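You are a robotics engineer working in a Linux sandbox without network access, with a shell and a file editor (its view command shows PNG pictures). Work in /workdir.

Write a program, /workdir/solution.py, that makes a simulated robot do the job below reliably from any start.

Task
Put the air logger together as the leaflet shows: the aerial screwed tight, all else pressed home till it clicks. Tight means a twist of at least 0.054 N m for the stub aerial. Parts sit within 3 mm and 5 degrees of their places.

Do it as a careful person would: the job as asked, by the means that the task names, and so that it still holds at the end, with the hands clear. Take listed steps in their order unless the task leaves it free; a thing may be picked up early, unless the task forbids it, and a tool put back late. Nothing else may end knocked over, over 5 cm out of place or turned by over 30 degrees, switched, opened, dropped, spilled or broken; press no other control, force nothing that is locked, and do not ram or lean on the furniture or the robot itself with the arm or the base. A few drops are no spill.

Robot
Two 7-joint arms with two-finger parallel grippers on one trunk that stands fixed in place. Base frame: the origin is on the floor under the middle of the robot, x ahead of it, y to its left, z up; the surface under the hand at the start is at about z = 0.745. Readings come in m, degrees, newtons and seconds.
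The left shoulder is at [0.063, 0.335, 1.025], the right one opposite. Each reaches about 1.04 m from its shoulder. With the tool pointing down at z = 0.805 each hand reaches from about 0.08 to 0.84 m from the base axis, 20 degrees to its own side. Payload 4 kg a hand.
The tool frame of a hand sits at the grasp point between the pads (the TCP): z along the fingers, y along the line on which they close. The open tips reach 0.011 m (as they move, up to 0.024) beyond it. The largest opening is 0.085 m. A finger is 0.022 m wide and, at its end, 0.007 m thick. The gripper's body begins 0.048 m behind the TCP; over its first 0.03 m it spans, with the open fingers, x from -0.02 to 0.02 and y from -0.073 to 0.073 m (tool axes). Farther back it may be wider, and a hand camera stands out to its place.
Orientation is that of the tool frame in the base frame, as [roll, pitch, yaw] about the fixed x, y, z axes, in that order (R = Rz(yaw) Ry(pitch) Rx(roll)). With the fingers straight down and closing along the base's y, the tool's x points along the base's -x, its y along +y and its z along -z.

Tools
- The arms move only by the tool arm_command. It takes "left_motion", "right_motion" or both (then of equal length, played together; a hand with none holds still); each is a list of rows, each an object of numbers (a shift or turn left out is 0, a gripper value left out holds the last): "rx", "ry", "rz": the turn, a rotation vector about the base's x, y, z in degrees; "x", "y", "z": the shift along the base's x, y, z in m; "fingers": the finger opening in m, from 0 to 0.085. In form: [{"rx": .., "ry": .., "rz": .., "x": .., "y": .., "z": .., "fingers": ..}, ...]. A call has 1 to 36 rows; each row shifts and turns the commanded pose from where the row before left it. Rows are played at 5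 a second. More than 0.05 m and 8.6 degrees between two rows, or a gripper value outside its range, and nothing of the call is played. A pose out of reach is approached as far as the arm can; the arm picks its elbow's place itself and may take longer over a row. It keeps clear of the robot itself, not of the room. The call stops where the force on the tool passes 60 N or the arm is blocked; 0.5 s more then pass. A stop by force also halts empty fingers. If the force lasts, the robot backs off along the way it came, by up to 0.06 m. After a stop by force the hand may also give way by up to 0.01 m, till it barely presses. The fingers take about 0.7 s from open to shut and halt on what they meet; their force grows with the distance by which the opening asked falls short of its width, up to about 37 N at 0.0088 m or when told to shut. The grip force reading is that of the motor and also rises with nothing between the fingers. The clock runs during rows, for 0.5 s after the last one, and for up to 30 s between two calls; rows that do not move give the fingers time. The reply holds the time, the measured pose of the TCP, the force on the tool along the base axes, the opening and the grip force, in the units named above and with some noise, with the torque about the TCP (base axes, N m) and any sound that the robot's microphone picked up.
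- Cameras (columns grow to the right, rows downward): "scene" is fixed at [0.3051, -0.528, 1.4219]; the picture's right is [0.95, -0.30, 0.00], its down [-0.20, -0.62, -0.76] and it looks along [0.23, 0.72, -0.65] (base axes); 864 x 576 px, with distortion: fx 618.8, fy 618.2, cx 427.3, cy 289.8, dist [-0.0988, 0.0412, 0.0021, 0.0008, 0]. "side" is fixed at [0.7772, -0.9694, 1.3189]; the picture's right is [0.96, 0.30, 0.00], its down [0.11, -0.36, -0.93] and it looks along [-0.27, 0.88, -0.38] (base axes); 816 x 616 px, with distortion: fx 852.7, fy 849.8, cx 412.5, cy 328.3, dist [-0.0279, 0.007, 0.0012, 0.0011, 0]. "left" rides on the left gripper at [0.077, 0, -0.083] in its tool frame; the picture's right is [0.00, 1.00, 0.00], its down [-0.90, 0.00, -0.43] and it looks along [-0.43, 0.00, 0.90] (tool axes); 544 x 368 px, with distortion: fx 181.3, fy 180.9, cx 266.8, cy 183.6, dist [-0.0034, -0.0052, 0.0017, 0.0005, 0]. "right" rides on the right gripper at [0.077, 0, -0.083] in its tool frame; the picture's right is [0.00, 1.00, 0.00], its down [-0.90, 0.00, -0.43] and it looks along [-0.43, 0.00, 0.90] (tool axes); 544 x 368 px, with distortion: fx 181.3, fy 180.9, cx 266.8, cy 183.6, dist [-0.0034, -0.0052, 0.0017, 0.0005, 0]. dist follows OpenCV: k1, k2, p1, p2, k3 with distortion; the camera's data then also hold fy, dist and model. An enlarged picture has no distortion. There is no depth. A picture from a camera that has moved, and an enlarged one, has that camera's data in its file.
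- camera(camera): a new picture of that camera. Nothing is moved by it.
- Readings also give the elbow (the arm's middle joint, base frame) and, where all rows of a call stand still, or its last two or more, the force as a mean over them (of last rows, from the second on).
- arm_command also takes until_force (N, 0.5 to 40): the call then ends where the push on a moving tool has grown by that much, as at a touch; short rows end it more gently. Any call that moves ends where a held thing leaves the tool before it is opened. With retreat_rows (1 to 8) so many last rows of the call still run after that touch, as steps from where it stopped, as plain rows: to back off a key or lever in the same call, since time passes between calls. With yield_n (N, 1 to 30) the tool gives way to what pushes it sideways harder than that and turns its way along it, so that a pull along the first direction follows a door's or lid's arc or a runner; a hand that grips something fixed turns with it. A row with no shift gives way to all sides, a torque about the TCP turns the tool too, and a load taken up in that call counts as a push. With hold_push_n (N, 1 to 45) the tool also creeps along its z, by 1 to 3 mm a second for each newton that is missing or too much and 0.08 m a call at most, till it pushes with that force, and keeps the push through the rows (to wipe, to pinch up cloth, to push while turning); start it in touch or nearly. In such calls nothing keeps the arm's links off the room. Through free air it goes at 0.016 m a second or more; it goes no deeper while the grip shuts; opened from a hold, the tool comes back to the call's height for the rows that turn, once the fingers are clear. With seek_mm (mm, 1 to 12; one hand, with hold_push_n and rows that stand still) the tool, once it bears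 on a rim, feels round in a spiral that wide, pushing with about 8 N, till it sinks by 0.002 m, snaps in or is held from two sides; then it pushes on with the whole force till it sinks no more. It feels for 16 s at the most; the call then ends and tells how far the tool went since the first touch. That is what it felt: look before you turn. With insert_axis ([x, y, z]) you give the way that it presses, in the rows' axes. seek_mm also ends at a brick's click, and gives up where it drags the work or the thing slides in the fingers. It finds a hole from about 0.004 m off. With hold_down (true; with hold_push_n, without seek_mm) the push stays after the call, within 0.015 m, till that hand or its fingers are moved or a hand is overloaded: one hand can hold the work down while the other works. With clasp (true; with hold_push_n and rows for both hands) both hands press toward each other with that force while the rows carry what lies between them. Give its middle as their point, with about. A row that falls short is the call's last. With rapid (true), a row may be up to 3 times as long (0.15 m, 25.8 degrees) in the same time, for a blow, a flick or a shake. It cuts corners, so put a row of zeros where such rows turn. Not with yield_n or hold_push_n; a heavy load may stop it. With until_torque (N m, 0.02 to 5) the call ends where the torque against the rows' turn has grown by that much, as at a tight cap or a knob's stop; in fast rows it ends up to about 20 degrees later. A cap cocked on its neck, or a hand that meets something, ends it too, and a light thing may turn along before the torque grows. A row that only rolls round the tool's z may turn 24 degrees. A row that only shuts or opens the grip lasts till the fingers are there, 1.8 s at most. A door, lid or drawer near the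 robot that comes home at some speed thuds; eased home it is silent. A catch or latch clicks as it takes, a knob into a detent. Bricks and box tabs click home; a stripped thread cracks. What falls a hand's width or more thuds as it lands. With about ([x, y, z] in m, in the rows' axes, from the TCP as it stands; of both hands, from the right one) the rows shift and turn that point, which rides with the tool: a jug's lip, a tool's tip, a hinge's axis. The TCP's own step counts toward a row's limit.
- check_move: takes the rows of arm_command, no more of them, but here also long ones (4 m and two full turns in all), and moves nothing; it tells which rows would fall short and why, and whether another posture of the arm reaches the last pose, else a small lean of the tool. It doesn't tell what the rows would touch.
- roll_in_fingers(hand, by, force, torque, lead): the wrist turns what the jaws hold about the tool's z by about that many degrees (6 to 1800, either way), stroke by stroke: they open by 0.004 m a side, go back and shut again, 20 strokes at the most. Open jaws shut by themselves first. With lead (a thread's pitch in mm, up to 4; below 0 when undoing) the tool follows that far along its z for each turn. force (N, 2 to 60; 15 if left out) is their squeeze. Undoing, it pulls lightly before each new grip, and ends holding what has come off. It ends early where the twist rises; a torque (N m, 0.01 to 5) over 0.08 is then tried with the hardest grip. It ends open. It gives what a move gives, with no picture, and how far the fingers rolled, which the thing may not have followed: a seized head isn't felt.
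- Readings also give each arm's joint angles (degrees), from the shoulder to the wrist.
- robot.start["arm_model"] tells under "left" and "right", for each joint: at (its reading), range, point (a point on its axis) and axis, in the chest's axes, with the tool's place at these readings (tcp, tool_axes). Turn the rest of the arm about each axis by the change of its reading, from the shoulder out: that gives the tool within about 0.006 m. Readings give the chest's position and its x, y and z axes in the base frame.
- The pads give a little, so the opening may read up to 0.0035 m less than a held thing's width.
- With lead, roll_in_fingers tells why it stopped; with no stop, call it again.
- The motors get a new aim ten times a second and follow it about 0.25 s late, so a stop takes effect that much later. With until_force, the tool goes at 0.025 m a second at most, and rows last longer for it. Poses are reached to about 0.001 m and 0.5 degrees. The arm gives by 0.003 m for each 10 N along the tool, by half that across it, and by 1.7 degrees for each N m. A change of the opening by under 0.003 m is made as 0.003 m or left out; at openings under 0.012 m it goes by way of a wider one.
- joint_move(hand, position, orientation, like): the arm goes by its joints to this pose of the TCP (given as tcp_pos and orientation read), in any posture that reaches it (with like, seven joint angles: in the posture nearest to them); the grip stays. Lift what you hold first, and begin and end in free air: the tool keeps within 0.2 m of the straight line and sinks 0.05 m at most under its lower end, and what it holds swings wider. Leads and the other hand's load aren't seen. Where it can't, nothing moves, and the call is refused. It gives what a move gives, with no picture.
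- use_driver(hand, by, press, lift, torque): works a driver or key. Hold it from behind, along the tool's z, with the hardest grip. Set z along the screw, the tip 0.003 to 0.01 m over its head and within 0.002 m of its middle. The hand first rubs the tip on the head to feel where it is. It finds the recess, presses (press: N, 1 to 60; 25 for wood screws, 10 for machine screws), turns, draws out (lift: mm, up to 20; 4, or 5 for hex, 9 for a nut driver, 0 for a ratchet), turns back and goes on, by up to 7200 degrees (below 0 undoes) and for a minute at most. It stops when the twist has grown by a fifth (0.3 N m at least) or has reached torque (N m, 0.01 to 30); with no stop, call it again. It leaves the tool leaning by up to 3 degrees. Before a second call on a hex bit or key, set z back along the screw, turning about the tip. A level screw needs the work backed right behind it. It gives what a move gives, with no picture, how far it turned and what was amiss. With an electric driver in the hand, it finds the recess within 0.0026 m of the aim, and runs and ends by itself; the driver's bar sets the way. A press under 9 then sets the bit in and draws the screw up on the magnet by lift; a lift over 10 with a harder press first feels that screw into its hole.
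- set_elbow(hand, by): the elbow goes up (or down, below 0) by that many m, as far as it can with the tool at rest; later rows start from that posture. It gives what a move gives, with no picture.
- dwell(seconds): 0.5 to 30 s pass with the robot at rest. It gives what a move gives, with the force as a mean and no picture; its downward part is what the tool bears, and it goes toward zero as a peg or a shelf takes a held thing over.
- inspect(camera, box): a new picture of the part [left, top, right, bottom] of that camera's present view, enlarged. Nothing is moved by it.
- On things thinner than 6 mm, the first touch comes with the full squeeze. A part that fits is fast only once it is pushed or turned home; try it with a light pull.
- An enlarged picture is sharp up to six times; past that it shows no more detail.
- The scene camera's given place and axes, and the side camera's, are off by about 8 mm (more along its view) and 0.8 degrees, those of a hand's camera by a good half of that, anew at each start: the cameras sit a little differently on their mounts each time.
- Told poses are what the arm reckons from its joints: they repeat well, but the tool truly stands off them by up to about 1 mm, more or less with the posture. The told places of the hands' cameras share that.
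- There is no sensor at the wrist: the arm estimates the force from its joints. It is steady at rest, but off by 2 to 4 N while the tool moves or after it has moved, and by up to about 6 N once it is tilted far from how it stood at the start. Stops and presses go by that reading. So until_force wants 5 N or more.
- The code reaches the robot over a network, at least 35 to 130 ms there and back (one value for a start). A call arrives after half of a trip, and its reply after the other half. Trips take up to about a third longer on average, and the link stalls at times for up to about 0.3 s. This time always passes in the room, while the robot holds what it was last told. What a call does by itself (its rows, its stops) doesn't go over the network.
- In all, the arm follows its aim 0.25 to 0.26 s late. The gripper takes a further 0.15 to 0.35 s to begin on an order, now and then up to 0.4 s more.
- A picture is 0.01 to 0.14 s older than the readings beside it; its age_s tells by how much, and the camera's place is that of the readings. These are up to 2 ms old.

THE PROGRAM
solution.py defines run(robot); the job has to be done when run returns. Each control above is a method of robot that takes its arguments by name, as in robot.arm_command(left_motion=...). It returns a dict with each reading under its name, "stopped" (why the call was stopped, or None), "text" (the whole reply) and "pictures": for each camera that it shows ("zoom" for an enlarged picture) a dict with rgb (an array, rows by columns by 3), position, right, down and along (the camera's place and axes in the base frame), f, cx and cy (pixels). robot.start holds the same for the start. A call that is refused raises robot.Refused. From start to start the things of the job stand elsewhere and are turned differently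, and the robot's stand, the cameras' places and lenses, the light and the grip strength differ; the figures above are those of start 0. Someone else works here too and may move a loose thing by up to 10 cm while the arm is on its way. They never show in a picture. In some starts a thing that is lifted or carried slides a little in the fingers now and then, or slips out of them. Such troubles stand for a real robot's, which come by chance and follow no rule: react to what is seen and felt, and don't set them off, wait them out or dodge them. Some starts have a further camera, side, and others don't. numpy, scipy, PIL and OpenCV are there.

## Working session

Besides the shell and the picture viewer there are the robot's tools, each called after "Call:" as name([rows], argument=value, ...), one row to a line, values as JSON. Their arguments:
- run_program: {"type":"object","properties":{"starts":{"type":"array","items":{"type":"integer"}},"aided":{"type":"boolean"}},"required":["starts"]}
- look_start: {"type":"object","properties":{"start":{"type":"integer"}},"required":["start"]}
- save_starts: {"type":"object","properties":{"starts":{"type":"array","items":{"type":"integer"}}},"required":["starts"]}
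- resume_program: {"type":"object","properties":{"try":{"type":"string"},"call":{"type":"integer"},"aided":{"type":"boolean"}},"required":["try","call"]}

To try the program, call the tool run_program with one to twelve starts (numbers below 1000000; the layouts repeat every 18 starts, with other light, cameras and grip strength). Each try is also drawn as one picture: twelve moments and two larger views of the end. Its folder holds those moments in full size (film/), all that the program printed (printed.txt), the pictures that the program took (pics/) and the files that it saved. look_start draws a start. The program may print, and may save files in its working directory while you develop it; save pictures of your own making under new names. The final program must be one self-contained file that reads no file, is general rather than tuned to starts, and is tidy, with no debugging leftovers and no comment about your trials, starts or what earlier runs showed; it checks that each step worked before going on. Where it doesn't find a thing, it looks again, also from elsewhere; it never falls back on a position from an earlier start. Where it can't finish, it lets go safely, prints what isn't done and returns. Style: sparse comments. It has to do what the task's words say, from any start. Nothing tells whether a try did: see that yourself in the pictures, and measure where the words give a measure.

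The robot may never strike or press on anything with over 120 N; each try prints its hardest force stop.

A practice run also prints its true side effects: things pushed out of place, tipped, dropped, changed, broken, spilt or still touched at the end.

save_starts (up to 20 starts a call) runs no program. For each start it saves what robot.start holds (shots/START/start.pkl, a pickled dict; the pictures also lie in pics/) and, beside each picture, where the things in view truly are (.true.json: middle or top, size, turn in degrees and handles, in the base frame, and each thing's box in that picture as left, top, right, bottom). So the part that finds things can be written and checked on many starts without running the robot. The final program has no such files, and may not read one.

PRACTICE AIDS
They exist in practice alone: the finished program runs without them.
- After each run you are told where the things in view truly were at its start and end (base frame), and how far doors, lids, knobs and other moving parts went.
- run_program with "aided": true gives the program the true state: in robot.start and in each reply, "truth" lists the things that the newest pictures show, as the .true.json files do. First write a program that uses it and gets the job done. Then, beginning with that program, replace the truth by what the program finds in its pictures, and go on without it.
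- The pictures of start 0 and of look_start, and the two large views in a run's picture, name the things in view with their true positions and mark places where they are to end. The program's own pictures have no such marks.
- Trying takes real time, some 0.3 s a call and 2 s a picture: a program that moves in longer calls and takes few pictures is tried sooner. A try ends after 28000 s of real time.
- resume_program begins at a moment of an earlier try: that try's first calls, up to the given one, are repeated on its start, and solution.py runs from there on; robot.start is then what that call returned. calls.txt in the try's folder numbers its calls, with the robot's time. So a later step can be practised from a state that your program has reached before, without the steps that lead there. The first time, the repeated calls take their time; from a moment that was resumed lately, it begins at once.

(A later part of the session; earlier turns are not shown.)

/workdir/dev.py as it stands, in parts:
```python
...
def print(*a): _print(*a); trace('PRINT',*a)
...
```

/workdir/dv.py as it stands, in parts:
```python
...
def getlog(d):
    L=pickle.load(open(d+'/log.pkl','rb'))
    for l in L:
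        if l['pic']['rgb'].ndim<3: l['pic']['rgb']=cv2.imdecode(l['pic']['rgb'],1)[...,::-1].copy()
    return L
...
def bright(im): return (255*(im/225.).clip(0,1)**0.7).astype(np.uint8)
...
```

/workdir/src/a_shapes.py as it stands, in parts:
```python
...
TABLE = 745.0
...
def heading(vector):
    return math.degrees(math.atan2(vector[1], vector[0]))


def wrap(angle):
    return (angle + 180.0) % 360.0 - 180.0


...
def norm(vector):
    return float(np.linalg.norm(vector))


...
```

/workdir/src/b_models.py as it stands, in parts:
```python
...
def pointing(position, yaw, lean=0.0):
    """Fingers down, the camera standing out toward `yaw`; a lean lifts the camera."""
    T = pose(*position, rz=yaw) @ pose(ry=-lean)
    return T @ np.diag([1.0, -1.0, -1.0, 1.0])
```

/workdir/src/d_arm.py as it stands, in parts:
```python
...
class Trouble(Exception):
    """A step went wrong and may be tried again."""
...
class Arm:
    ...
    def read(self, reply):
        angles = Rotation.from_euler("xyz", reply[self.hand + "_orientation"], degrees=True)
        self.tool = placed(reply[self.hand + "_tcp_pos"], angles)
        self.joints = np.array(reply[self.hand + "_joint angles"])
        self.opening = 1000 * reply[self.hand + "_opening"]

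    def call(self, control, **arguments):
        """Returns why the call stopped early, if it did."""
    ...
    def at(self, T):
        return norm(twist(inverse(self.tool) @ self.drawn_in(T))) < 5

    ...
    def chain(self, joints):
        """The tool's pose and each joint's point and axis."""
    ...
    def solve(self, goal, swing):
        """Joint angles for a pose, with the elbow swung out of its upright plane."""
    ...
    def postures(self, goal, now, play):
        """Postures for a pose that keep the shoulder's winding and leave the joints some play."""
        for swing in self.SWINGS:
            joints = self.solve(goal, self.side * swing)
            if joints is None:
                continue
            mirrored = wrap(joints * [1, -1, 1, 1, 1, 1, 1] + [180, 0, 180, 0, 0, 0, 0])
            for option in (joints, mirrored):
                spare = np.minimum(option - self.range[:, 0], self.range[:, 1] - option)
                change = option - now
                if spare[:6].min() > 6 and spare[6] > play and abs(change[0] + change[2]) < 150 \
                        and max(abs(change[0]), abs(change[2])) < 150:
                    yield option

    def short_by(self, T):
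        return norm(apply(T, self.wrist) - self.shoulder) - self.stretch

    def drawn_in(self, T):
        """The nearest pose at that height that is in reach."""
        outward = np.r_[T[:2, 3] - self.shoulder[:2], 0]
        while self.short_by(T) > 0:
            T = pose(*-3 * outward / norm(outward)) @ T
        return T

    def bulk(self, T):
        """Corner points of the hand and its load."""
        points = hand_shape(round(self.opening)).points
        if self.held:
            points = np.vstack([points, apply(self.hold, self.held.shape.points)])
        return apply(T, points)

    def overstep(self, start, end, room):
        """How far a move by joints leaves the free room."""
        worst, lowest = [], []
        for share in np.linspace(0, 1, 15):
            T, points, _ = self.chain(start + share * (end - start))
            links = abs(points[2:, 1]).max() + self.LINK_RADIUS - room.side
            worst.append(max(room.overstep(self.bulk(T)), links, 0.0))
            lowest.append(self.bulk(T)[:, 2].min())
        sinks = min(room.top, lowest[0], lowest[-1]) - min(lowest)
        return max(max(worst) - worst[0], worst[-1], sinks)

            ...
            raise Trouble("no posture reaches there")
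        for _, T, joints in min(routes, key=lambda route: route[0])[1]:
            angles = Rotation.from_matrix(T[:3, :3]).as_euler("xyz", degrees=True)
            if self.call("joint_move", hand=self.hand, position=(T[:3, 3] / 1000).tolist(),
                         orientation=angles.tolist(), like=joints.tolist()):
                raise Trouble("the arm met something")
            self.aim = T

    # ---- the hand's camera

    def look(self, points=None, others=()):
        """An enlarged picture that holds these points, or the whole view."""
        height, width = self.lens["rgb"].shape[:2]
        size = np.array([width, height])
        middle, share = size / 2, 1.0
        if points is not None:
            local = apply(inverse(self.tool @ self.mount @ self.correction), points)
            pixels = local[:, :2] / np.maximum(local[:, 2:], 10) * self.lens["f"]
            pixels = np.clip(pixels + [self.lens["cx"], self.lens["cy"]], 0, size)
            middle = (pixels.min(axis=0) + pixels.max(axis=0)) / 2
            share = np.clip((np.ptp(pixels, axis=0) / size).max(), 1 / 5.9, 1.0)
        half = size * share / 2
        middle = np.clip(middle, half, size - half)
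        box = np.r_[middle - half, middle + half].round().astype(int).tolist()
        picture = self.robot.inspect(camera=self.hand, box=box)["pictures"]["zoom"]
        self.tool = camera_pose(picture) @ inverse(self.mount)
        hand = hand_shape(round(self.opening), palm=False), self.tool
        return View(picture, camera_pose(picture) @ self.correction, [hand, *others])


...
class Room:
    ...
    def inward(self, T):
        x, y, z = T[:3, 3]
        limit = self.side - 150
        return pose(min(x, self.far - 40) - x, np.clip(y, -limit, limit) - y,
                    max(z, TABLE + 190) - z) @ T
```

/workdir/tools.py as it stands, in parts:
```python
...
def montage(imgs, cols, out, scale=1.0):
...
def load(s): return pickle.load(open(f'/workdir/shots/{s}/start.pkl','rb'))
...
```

```bash
cd /workdir && grep -E '^(DROPPED|fallen|examine|shift|put_down|PRINT|DONE)' runs/020_start1/trace.txt | cut -c1-190 | head -90; python - <<'E'
from dv import *
L=getlog('runs/020_start1')
print([ (l['n']) for l in L if 'examine' in l['who']])
E
```

```text
PRINT 3958 base
PRINT battery: the battery is not where it was
DROPPED battery base [0.397, 0.073, 0.761] tilt 161 tool [411.81  12.07]
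PRINT battery: test drop
fallen (0.25, 103) (0.25, 101) (0.25, 77) (0.24, 30) (0.24, 30) (0.23, 30) (0.23, 31) (0.23, 150)
examine battery [411.81  12.07] 0.24 [414.87  56.43 781.68  -4.46 -30.82 -52.61] tilt 30 true-est [-14.42  14.14 -27.98] tilt 161
fallen (0.9, 162) (0.9, 162) (0.9, 162) (0.9, 162) (0.9, 162) (0.9, 162) (0.89, 18) (0.89, 18)
examine battery [398.  74.] 0.89 [399.63  73.17 753.04   9.75 -16.28 -57.94] tilt 18 true-est [-0.01 -0.09 -0.04] tilt 161
shift left 0 0 22.37623187557847
put_down 0.0 [340. 200. 745.   0.   0.   0.]
DONE battery [] 1.0 height [-0.03 -0.3   0.44] seat err [0.  0.  0.4] tilt 180
DROPPED dust sensor base [0.43, 0.058, 0.763] tilt 5 tool [424.13  52.71]
PRINT dust sensor: test drop
fallen (0.72, 5) (0.72, 5) (0.72, 5) (0.72, 5) (0.72, 5) (0.72, 5) (0.72, 5) (0.72, 5)
examine dust sensor [424.13  52.71] 0.72 [430.05  57.49 754.94  -5.09   0.76  -1.82] tilt 5 true-est [-0.17 -0.2   0.04] tilt 5
shift left 0 270 10.333643963998112
put_down 0.0 [340. 200. 745.   0.   0.  90.]
DONE dust sensor ['snap'] 0.96 height [-0.01 -0.27  0.01] seat err [ 0.   -0.31  0.4 ] tilt 0
DROPPED display base [0.515, 0.094, 0.757] tilt 180 tool [452.59 100.5 ]
PRINT display: test drop
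fallen (0.39, 175) (0.38, 175) (0.35, 153) (0.35, 152) (0.34, 152) (0.33, 153) (0.33, 97) (0.33, 2)
examine display [452.59 100.5 ] 0.39 [428.6   98.97 767.34 125.09 122.75   2.88] tilt 175 true-est [85.46 -4.55  1.21] tilt 180
fallen (1.0, 180) (1.0, 180) (1.0, 180) (1.0, 180) (1.0, 180) (1.0, 180) (1.0, 180) (1.0, 180)
examine display [516.  94.] 1.0 [ 515.12   94.11  768.41 -126.64  127.81   -0.15] tilt 180 true-est [-0.14 -0.1   0.19] tilt 180
shift left 140 180 2.1198928086457216
put_down 3.0 [520.    60.   761.    23.51 -87.75  23.51]
PRINT display: no posture reaches there
PRINT display: no posture reaches there
PRINT display: no posture reaches there
PRINT FAILED display
DROPPED gas sensor base [0.389, 0.141, 0.753] tilt 91 tool [434.98 121.1 ]
PRINT gas sensor: test drop
fallen (0.35, 152) (0.34, 149) (0.32, 151) (0.31, 104) (0.3, 52) (0.3, 87) (0.3, 87) (0.29, 104)
examine gas sensor [434.98 121.1 ] 0.35 [ 434.04  128.76  765.95    3.13 -151.82   -6.37] tilt 152 true-est [-38.78  12.62  -4.99] tilt 91
fallen (0.79, 91) (0.79, 91) (0.78, 91) (0.77, 91) (0.76, 91) (0.75, 91) (0.75, 90) (0.75, 92)
examine gas sensor [388. 148.] 0.79 [387.33 150.28 753.86  63.83  66.81 -28.1 ] tilt 91 true-est [-0.61 -0.3  -0.68] tilt 91
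PRINT gas sensor: no hand can get at it
fallen (0.8, 91) (0.8, 92) (0.79, 91) (0.79, 91) (0.78, 92) (0.78, 91) (0.77, 91) (0.77, 91)
examine gas sensor [390. 148.] 0.8 [387.44 150.44 753.64  46.1   83.9  -51.54] tilt 91 true-est [-0.66 -0.43 -0.42] tilt 91
PRINT gas sensor: no hand can get at it
fallen (0.78, 92) (0.77, 92) (0.77, 91) (0.77, 92) (0.77, 92) (0.75, 92) (0.75, 92) (0.75, 93)
examine gas sensor [388. 148.] 0.78 [387.67 150.37 753.75  55.65  76.36 -41.49] tilt 92 true-est [-0.78 -0.31 -0.48] tilt 91
PRINT gas sensor: no hand can get at it
PRINT FAILED gas sensor
DROPPED cover base [0.346, 0.145, 0.766] tilt 165 tool [415.09  96.05]
PRINT cover: test drop
fallen (0.26, 7) (0.25, 2) (0.24, 8) (0.22, 5) (0.22, 6) (0.21, 6) (0.16, 8) (0.16, 4)
examine cover [415.09  96.05] 0.26 [ 394.15  120.91  762.01    4.42   -6.89 -117.71] tilt 7 true-est [-46.66  23.36  -9.91] tilt 165
fallen (0.61, 14) (0.61, 14) (0.59, 14) (0.59, 14) (0.59, 14) (0.59, 14) (0.53, 2) (0.53, 2)
examine cover [344. 154.] 0.61 [349.43 143.45 752.2  -12.91  -7.9   61.85] tilt 14 true-est [-0.34 -0.05  0.24] tilt 165
shift right 0 0 0.10394263721010949
put_down 0.0 [300. 100. 745.   0.   0. 120.]
put_down 0.0 [300. 100. 745.   0.   0. 120.]
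PRINT cover: it has to be taken afresh
put_down 0.0 [300. 120. 745.   0.   0.  60.]
PRINT cover: it has to be taken afresh
put_down 0.0 [300. 120. 745.   0.   0.  60.]
PRINT cover: it has to be taken afresh
PRINT FAILED cover
DROPPED inlet cap base [0.3, -0.07, 0.753] tilt 0 tool [433.48  88.28]
PRINT inlet cap: test drop
fallen (0.66, 165) (0.66, 166) (0.65, 166) (0.52, 166) (0.52, 2) (0.52, 168) (0.51, 164) (0.51, 165)
examine inlet cap [433.48  88.28] 0.66 [ 473.6   117.39  763.36   -3.4  -165.45    0.28] tilt 165 true-est [-171.59 -187.4    -2.57] tilt 0
shift right 140 225 51.85118870782656
PRINT inlet cap: the grip missed
fallen (0.55, 173) (0.55, 172) (0.55, 172) (0.55, 172) (0.55, 172) (0.54, 172) (0.54, 172) (0.54, 175)
examine inlet cap [474. 114.] 0.55 [ 473.29  112.25  761.39   -3.27 -178.31  -10.61] tilt 173 true-est [-173.12 -183.21   -0.4 ] tilt 0
fallen (0.28, 84) (0.2, 30) (0.16, 39) (0.15, 37) (0.14, 13) (0.1, 4)
examine inlet cap [670. -44.] 0.28 [670.67 -44.44 760.8    3.73  83.64  -2.96] tilt 84 true-est [-378.64  -24.95   -8.69] tilt 0
fallen (0.55, 172) (0.55, 172) (0.54, 172) (0.54, 172) (0.48, 166) (0.47, 174) (0.28, 93) (0.27, 84)
examine inlet cap [474. 114.] 0.55 [ 473.45  112.01  761.4   -24.22 -174.67  -10.89] tilt 172 true-est [-173.12 -183.05   -0.42] tilt 0
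fallen (0.29, 91) (0.25, 90) (0.24, 90) (0.21, 87) (0.21, 92) (0.15, 53) (0.11, 35) (0.11, 21)
examine inlet cap [774.  38.] 0.29 [ 770.31   55.63  767.51 -122.55   15.03  120.1 ] tilt 91 true-est [-462.45 -127.38  -14.32] tilt 0
fallen (0.4, 105) (0.4, 105) (0.4, 105) (0.35, 105) (0.34, 116) (0.3, 116) (0.28, 79) (0.27, 79)
examine inlet cap [427.84  33.38] 0.4 [427.09  60.06 761.12 -20.47 103.32 -17.78] tilt 105 true-est [-134.88 -129.87   -6.07] tilt 0
fallen (0.48, 173) (0.48, 174) (0.47, 172) (0.41, 173) (0.41, 159) (0.36, 161) (0.3, 14) (0.27, 92)
examine inlet cap [430.21 133.35] 0.48 [472.71 112.22 761.13  -1.76 178.17  10.66] tilt 173 true-est [-172.91 -183.18   -0.14] tilt 0
fallen (0.52, 171) (0.52, 171) (0.51, 170) (0.5, 171) (0.5, 170) (0.49, 170) (0.49, 171) (0.48, 172)
examine inlet cap [474. 114.] 0.52 [ 473.23  111.59  761.6   -18.11 -176.64  -14.3 ] tilt 171 true-est [-173.1  -182.9    -0.66] tilt 0
fallen (0.24, 105) (0.24, 105) (0.24, 105) (0.24, 105) (0.24, 105) (0.24, 105) (0.2, 80) (0.19, 80)
examine inlet cap [774. -38.] 0.24 [ 787.67   -6.87  763.96 -141.45    0.21  107.96] tilt 105 true-est [-479.91  -63.37   -8.84] tilt 0
PRINT inlet cap: not found: inlet cap
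fallen (0.52, 172) (0.51, 172) (0.51, 172) (0.51, 172) (0.46, 166) (0.28, 88) (0.26, 92) (0.25, 23)
examine inlet cap [474. 114.] 0.52 [ 473.23  112.16  761.61   -2.09 -177.75  -11.91] tilt 172 true-est [-172.99 -183.24   -0.64] tilt 0
fallen (0.28, 95) (0.28, 95) (0.27, 95) (0.24, 105) (0.24, 105) (0.21, 37) (0.18, 42) (0.18, 96)
examine inlet cap [698. -66.] 0.28 [657.38 -89.89 763.72 -20.86  93.9  -21.41] tilt 95 true-est [-365.39   20.12   -9.96] tilt 0
fallen (0.5, 170) (0.5, 170) (0.5, 170) (0.5, 170) (0.49, 170) (0.49, 171) (0.49, 170) (0.47, 171)
examine inlet cap [474. 114.] 0.5 [ 473.47  111.67  761.96  -12.12 -175.4   -14.44] tilt 170 true-est [-173.06 -183.01   -1.03] tilt 0
fallen (0.37, 110) (0.36, 110) (0.34, 110) (0.32, 111) (0.32, 111) (0.31, 111) (0.3, 111) (0.28, 111)
examine inlet cap [450.  56.] 0.37 [426.84  58.84 762.81   0.08 109.77  -1.82] tilt 110 true-est [-134.41 -128.65   -7.09] tilt 0
[66, 68, 70, 80, 82, 84, 150, 152, 154, 215, 217, 219, 229, 231, 233, 261, 263, 265, 275, 277, 279, 290, 292, 294, 305, 307, 309, 327, 329, 331, 341, 343, 345, 615, 617, 619, 638, 640, 642, 644, 646, 648, 658, 660, 662, 664, 666, 668, 670, 672, 674, 676, 678, 680, 690, 692, 694, 696, 698, 700, 711, 713, 715, 717, 719, 721, 731, 733, 735, 737, 739, 741, 743, 745, 747, 749, 751, 753, 763, 765, 767, 769, 771, 773, 791, 793, 795, 866, 868, 870]
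```

```bash
cd /workdir && python - <<'E'
from dv import *
L=getlog('runs/020_start1')
ims=[bright(l['pic']['rgb']) for l in L if l['n'] in (80,82,84,229,231,233,275,277,279,341,343,345,615,617,619)]
montage(ims,3,'/workdir/pics/m.png',0.8)
E
```

```text
(no output)
```

View /workdir/pics/m.png

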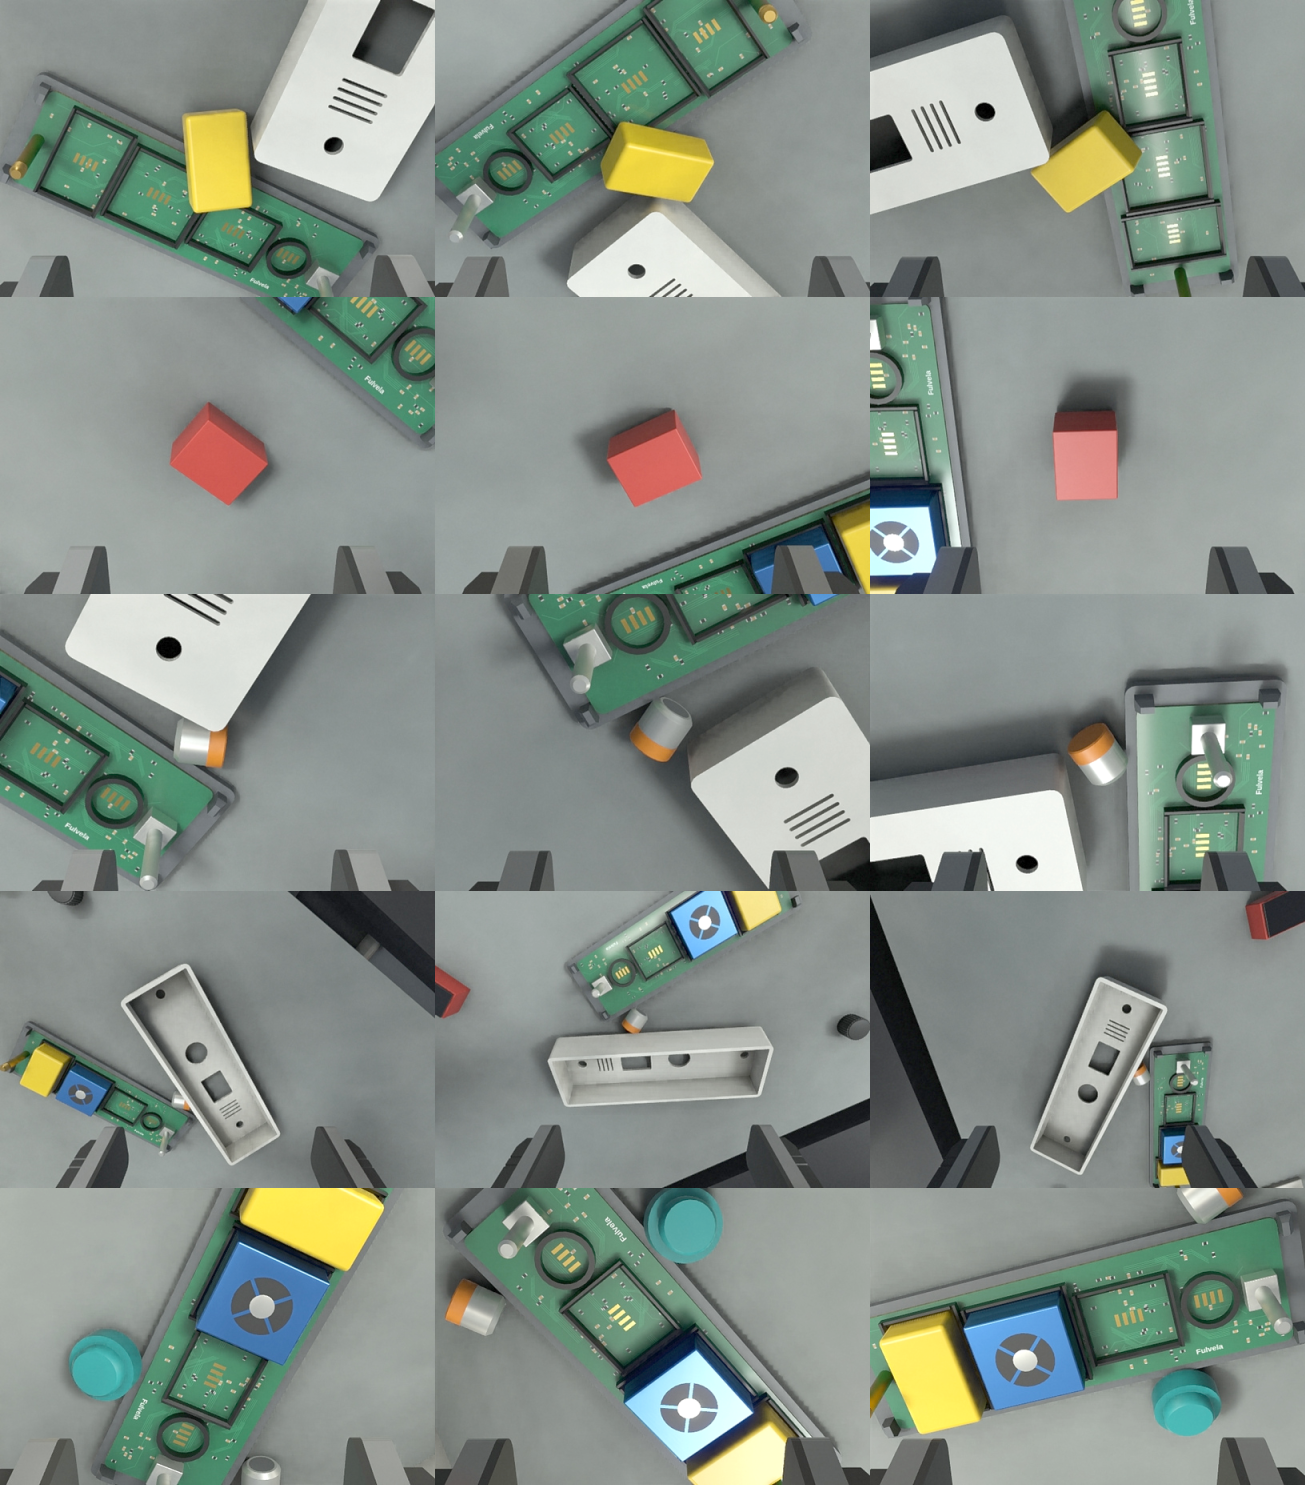

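```bash
cd /workdir && cat > exp/t17.py <<'E'
from dv import *
import time
class R: pass
r=R(); r.start=pickle.load(open('shots/0/start.pkl','rb'))
arm=Arm(r,'left')
now=np.array([10,30,20,95,-10,55,0.])
for lean in (35,50,65,-40):
  for xy in ((400,100),(520,60),(550,250)):
    out=heading(np.array(xy)-arm.shoulder[:2]); row=[]
    for dy in range(-180,180,30):
        for z in (TABLE+20,TABLE+140):
            T=pointing((*xy,z),out+dy,lean)
            p=next(arm.postures(T,now,12),None)
            row.append('.' if p is not None else ('R' if arm.short_by(T)>0 else 'x'))
        row.append(' ')
    print(lean,xy,''.join(row))
T=pointing((450,100,TABLE+150),heading(np.array((450,100))-arm.shoulder[:2])+20,62)
for s in arm.SWINGS: print(s,arm.solve(T,s))
print(arm.range)
E
python exp/t17.py; grep -n -B3 -A6 'put_down 3.0' runs/020_start1/trace.txt | cut -c1-230;  grep -n -B8 -A3 'REFUSED' runs/020_start1/trace.txt | cut -c1-330 | head -60
```

```text
35 (400, 100) .. .. .. .. .. x. xx x. .. .. .. .. 
35 (520, 60) xR .x .. .. .. .. .. .. .. .. .. .. 
35 (550, 250) .x .. .. .. .. .. .. .. .. .. .. .. 
50 (400, 100) .x .. .. .. x. xx xx xx .. .. .. .. 
50 (520, 60) RR RR .. .. .. .. .. .. .. .. .. RR 
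50 (550, 250) RR xx .. .. .. .. xx .. .. .. .. xx 
65 (400, 100) xx xx .. .. xx xx xx xx .. .. .. xx 
65 (520, 60) RR RR Rx .. .. .. .x .. .. .. Rx RR 
65 (550, 250) RR RR .x .. x. .. xx .. .. .. .. RR 
-40 (400, 100) xx xx .. .. .. .. .. .. .. .. .. x. 
-40 (520, 60) .. .. .. .. .. .R RR .R .. .. .. .. 
-40 (550, 250) .. .. .. .. .. .. .x .. .. .. .. .. 
20 [ 69.63  40.31  20.   150.67 146.68  61.38 162.14]
35 [ 79.85  43.34  35.   151.05 154.8   56.36 151.91]
5 [ 58.88  39.23   5.   150.23 140.59  66.92 170.5 ]
50 [ 89.1   48.77  50.   151.38 166.04  52.28 138.47]
-10 [ 47.96  39.99 -10.   149.83 135.87  73.18 177.87]
65 [  96.77   57.23   65.    151.63 -178.56   50.32  120.54]
[[-175.  175.]
 [-126.  126.]
 [-175.  175.]
 [   2.  145.]
 [-175.  175.]
 [-117.  117.]
 [-175.  175.]]
242-grip 0.51 [-1.02  0.62  0.21  0.03  0.25  0.83] true-est [ 0.25 -2.71  0.37] tilt 180
243-  [241] 552s shift/pick l [514.7  84.2 794.4] [-179.8, 40.2, -90.4] o=26.0 F=[-0.7, -0.6, 0.4]    
244-  [242] 554s shift/pick l [514.6  83.9 883.9] [-179.9, 40.2, -90.4] o=26.0 F=[0.3, 0.0, 0.4]    
245:put_down 3.0 [520.    60.   761.    23.51 -87.75  23.51]
246-  [243] 561s shift/put_down l [514.6  84.  884.4] [-179.8, 40.0, -90.4] o=26.0 F=[0.3, -0.5, 0.8]    
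247-PRINT display: no posture reaches there
248-  [244] 562s back_off/rise l [514.5  84.4 894.6] [-179.8, 40.0, -90.4] o=26.0 F=[-0.2, 0.1, 0.9]    
249-PRINT display: no posture reaches there
250-PRINT display: no posture reaches there
251-PRINT FAILED display
910-recheck aerial 0.5 [407.44 -15.97 753.99  93.95 -54.67  87.92] [ 0.06  0.28 -0.01] true-est [137.38  -0.28  38.58] tilt 0
911-  [875] 2406s shift/pick r [423.7 -43.7 772.2] [179.9, 43.9, -60.5] o=26.9 F=[0.3, -2.1, 0.8] {'until_force': 12}   
912-  [876] 2408s pick/fingers r [423.7 -43.9 771.5] [179.9, 43.9, -60.5] o=12.4 F=[0.4, -1.0, 1.1]    
913-grip 0.28 [1.23 0.05 0.25 0.07 0.09 0.1 ] true-est [137.09  -0.83  38.59] tilt 0
914-  [878] 2409s shift/pick r [423.6 -44.  791.6] [179.9, 43.8, -60.5] o=12.4 F=[-0.1, -0.3, -0.2]    
915-  [879] 2410s shift/pick r [423.9 -44.6 880.9] [179.8, 43.8, -60.6] o=12.4 F=[-0.6, 0.1, 0.3]    
916-put_down 0.0 [300. -60. 745.   0.   0. -60.]
917-  [880] 2414s shift/put_down r [424.1 -44.5 880.6] [179.9, 43.9, -60.5] o=12.4 F=[-0.5, 0.2, 0.8]    
918:PRINT REFUSED joint_move it found no way there; nothing moved
919-PRINT aerial: the robot refused a move (it found no way there; nothing moved)
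920-  [881] 2415s back_off/rise r [424.  -44.5 894.7] [179.9, 43.8, -60.6] o=12.4 F=[-1.9, 0.2, -0.2]    
921-  [882] 2417s fit/travel r [423.7 -44.8 935.2] [-180.0, 43.8, -60.5] o=12.4 F=[-1.5, 0.0, -0.5]  q=[ -1  38 -20  96 -34  65 -58]  
922:PRINT REFUSED joint_move it found no way there; nothing moved
923-PRINT aerial: the robot refused a move (it found no way there; nothing moved)
924-  [883] 2428s fit/travel r [408.3   1.6 935. ] [-130.3, -2.6, -79.8] o=12.1 F=[1.4, -0.5, -1.2]  q=[ 25  42 -64 126  98  80 135]  
925-  [884] 2431s fit/travel r [408.1   1.5 886.4] [-130.0, -2.9, -79.8] o=12.1 F=[0.6, 1.5, -0.1]  q=[ 54  34 -21 129 102  54 121]  
926-  [885] 2434s fit/roll r [408.1   0.7 886.1] [-164.5, -48.2, -12.3] o=12.1 F=[1.7, 0.7, 0.4]    {'right hand out of reach, approached as far as the arm can': "row 4 (row 4: the arm would meet the robot's body; short by 0.0 m and 13.0 degrees)"}
927-recheck base 0.99 [429.09  80.06 745.    -0.    -0.    87.82] [-1.77  0.73  0.01] true-est [-0.09  1.94  0.5 ] tilt 0
928-regauge (0.28, [-0.0, 0.74, 0.0, -0.0]) (0.38, [-0.0, 1.37, -2.8, 0.0]) (0.87, [-0.76, 0.76, 2.87, 1.79]) (0.87, [-0.76, 0.76, 2.87, 1.79]) true-est [ 135.62  -50.48 -101.56] tilt 0
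929-put_down 0.0 [300. -60. 745.   0.   0.   0.]
930-  [888] 2439s fit/put_down r [408.1   0.7 886.2] [-164.5, -48.2, -12.3] o=12.1 F=[1.7, 0.7, 0.5]    
931:PRINT REFUSED joint_move it found no way there; nothing moved
932-PRINT aerial: the robot refused a move (it found no way there; nothing moved)
933-PRINT FAILED aerial
934-  [889] 2440s back_off/rise r [408.1   0.7 886.2] [-164.5, -48.2, -12.3] o=12.1 F=[1.7, 0.7, 0.4]    {'right hand out of reach, approached as far as the arm can': "row 1 (row 1: the arm would meet the robot's body; short by 0.009 m and 0.0 degrees)"}
```

```bash
cd /workdir && cp -r src src_020 && python - <<'E'
import re
def sub(f,a,b,n=1):
    s=open(f).read(); assert s.count(a)>=1,(f,a); assert n!=1 or s.count(a)==1,(f,a,s.count(a)); open(f,'w').write(s.replace(a,b))
f='src/d_arm.py'
sub(f,'''            mirrored = wrap(joints * [1, -1, 1, 1, 1, 1, 1] + [180, 0, 180, 0, 0, 0, 0])
            for option in (joints, mirrored):
''','''            if abs(joints[4]) > 90:
                joints = wrap(joints * [1, 1, 1, 1, 1, -1, 1] + [0, 0, 0, 0, 180, 0, 180])
            mirrored = wrap(joints * [1, -1, 1, 1, 1, 1, 1] + [180, 0, 180, 0, 0, 0, 0])
            for option in (joints, mirrored):
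''')
a=open(f).read(); i=a.index('    def overstep(self, start, end, room):'); j=a.index("    # ---- the hand's camera")
a=a[:i]+'''    def sweep(self, start, end, count=15):
        """The chain at even steps of a move by joints."""
        return [self.chain(start + share * (end - start)) for share in np.linspace(0, 1, count)]

    def overstep(self, start, end, room):
        """How far a move by joints leaves the free room."""
        worst, lowest = [], []
        for T, points, _ in self.sweep(start, end):
            links = abs(points[2:, 1]).max() + self.LINK_RADIUS - room.side
            worst.append(max(room.overstep(self.bulk(T)), links, 0.0))
            lowest.append(self.bulk(T)[:, 2].min())
        sinks = min(room.top, lowest[0] - 15, lowest[-1] - 15) - min(lowest)
        return max(max(worst) - worst[0], worst[-1], sinks)

    def route(self, goal, room, play=12):
        """Poses and postures that lead to a goal, by the room's middle if the direct way is too wide."""
        if self.at(goal):
            return []
        goal, routes = self.drawn_in(goal), []
        leaving, arriving = (self.drawn_in(room.inward(T)) for T in (self.tool, goal))
        for stops in ([goal], [leaving, goal], [arriving, goal], [leaving, arriving, goal]):
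            legs, now, worst = [], self.joints, 0.0
            for T in stops:
                best = None
                for joints in self.postures(T, now, play if T is goal else 3):
                    over = self.overstep(now, joints, room)
                    if best is None or over < best[0] - 2:
                        best = over, joints
                    if over < 1:
                        break
                if best is None:
                    break
                worst, now = max(worst, best[0]), best[1]
                legs.append((T, now))
            else:
                routes.append((worst + 2 * len(legs), legs))
                if worst < 1:
                    break
        if not routes:
            raise Trouble("no posture reaches there")
        return min(routes, key=lambda route: route[0])[1]

    def travel(self, goal, room, play=12):
        for T, joints in self.route(goal, room, play):
            angles = Rotation.from_matrix(T[:3, :3]).as_euler("xyz", degrees=True)
            if self.call("joint_move", hand=self.hand, position=(T[:3, 3] / 1000).tolist(),
                         orientation=angles.tolist(), like=joints.tolist()):
                raise Trouble("the arm met something")
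            self.aim = T

'''+a[j:]
open(f,'w').write(a)
sub(f,'''        picture = self.robot.inspect(camera=self.hand, box=box)["pictures"]["zoom"]
''','''        reply = self.robot.inspect(camera=self.hand, box=box)
        picture = reply["pictures"]["zoom"]
        self.heard += " " + str(reply.get("heard") or "")
''')
E
python exp/t17.py | head -12; python - <<'E'
import sys; sys.path.insert(0,'/workdir')
from dv import *
class R: pass
r=R(); r.start=pickle.load(open('/workdir/shots/0/start.pkl','rb'))
arm=Arm(r,'left'); print(arm.wrist, arm.stretch)
rng=np.random.default_rng(0); S=[]
for k in range(150):
    P=[pointing((rng.uniform(300,650),rng.uniform(-80,400),TABLE+87),rng.uniform(-130,130)) for _ in range(2)]
    q=[next(arm.postures(T,np.array([10,30,20,95,-10,55,0.]),12),None) for T in P]
    if q[0] is None or q[1] is None: continue
    z=[T[2,3]-TABLE-87 for T,_,_ in arm.sweep(*q)]
    S.append((min(z),max(z),norm((P[0]-P[1])[:2,3])))
S=np.array(S); print(np.percentile(S[:,0],[0,10,50,90]),np.percentile(S[:,1],[10,50,90,100]))
E
```

```text
35 (400, 100) .. .. .. .. .. x. xx x. .. .. .. .. 
35 (520, 60) xR .x .. .. .. .. .. .. .. .. .. .. 
35 (550, 250) .x .. .. .. .. .. .. .. .. .. .. .. 
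50 (400, 100) .x .. .. .. .. xx xx xx .. .. .. .. 
50 (520, 60) RR RR .. .. .. .. .. .. .. .. .. RR 
50 (550, 250) RR xx .. .. .. .. xx .. .. .. .. xx 
65 (400, 100) xx xx .. .. xx xx xx xx .. .. .. xx 
65 (520, 60) RR RR Rx .. .. .. .x .. .. .. Rx RR 
65 (550, 250) RR RR .x .. .. .. xx .. .. .. .. RR 
-40 (400, 100) xx xx .. .. .. .. .. .. .. .. .. x. 
-40 (520, 60) .. .. .. .. .. .R RR .R .. .. .. .. 
-40 (550, 250) .. .. .. .. .. .. .x .. .. .. .. .. 
[   0.08    0.21 -309.5 ] 717.5891719581033
[-3.44 -0.04 -0.    0.  ] [ 0.01  0.56  2.79 11.39]
```

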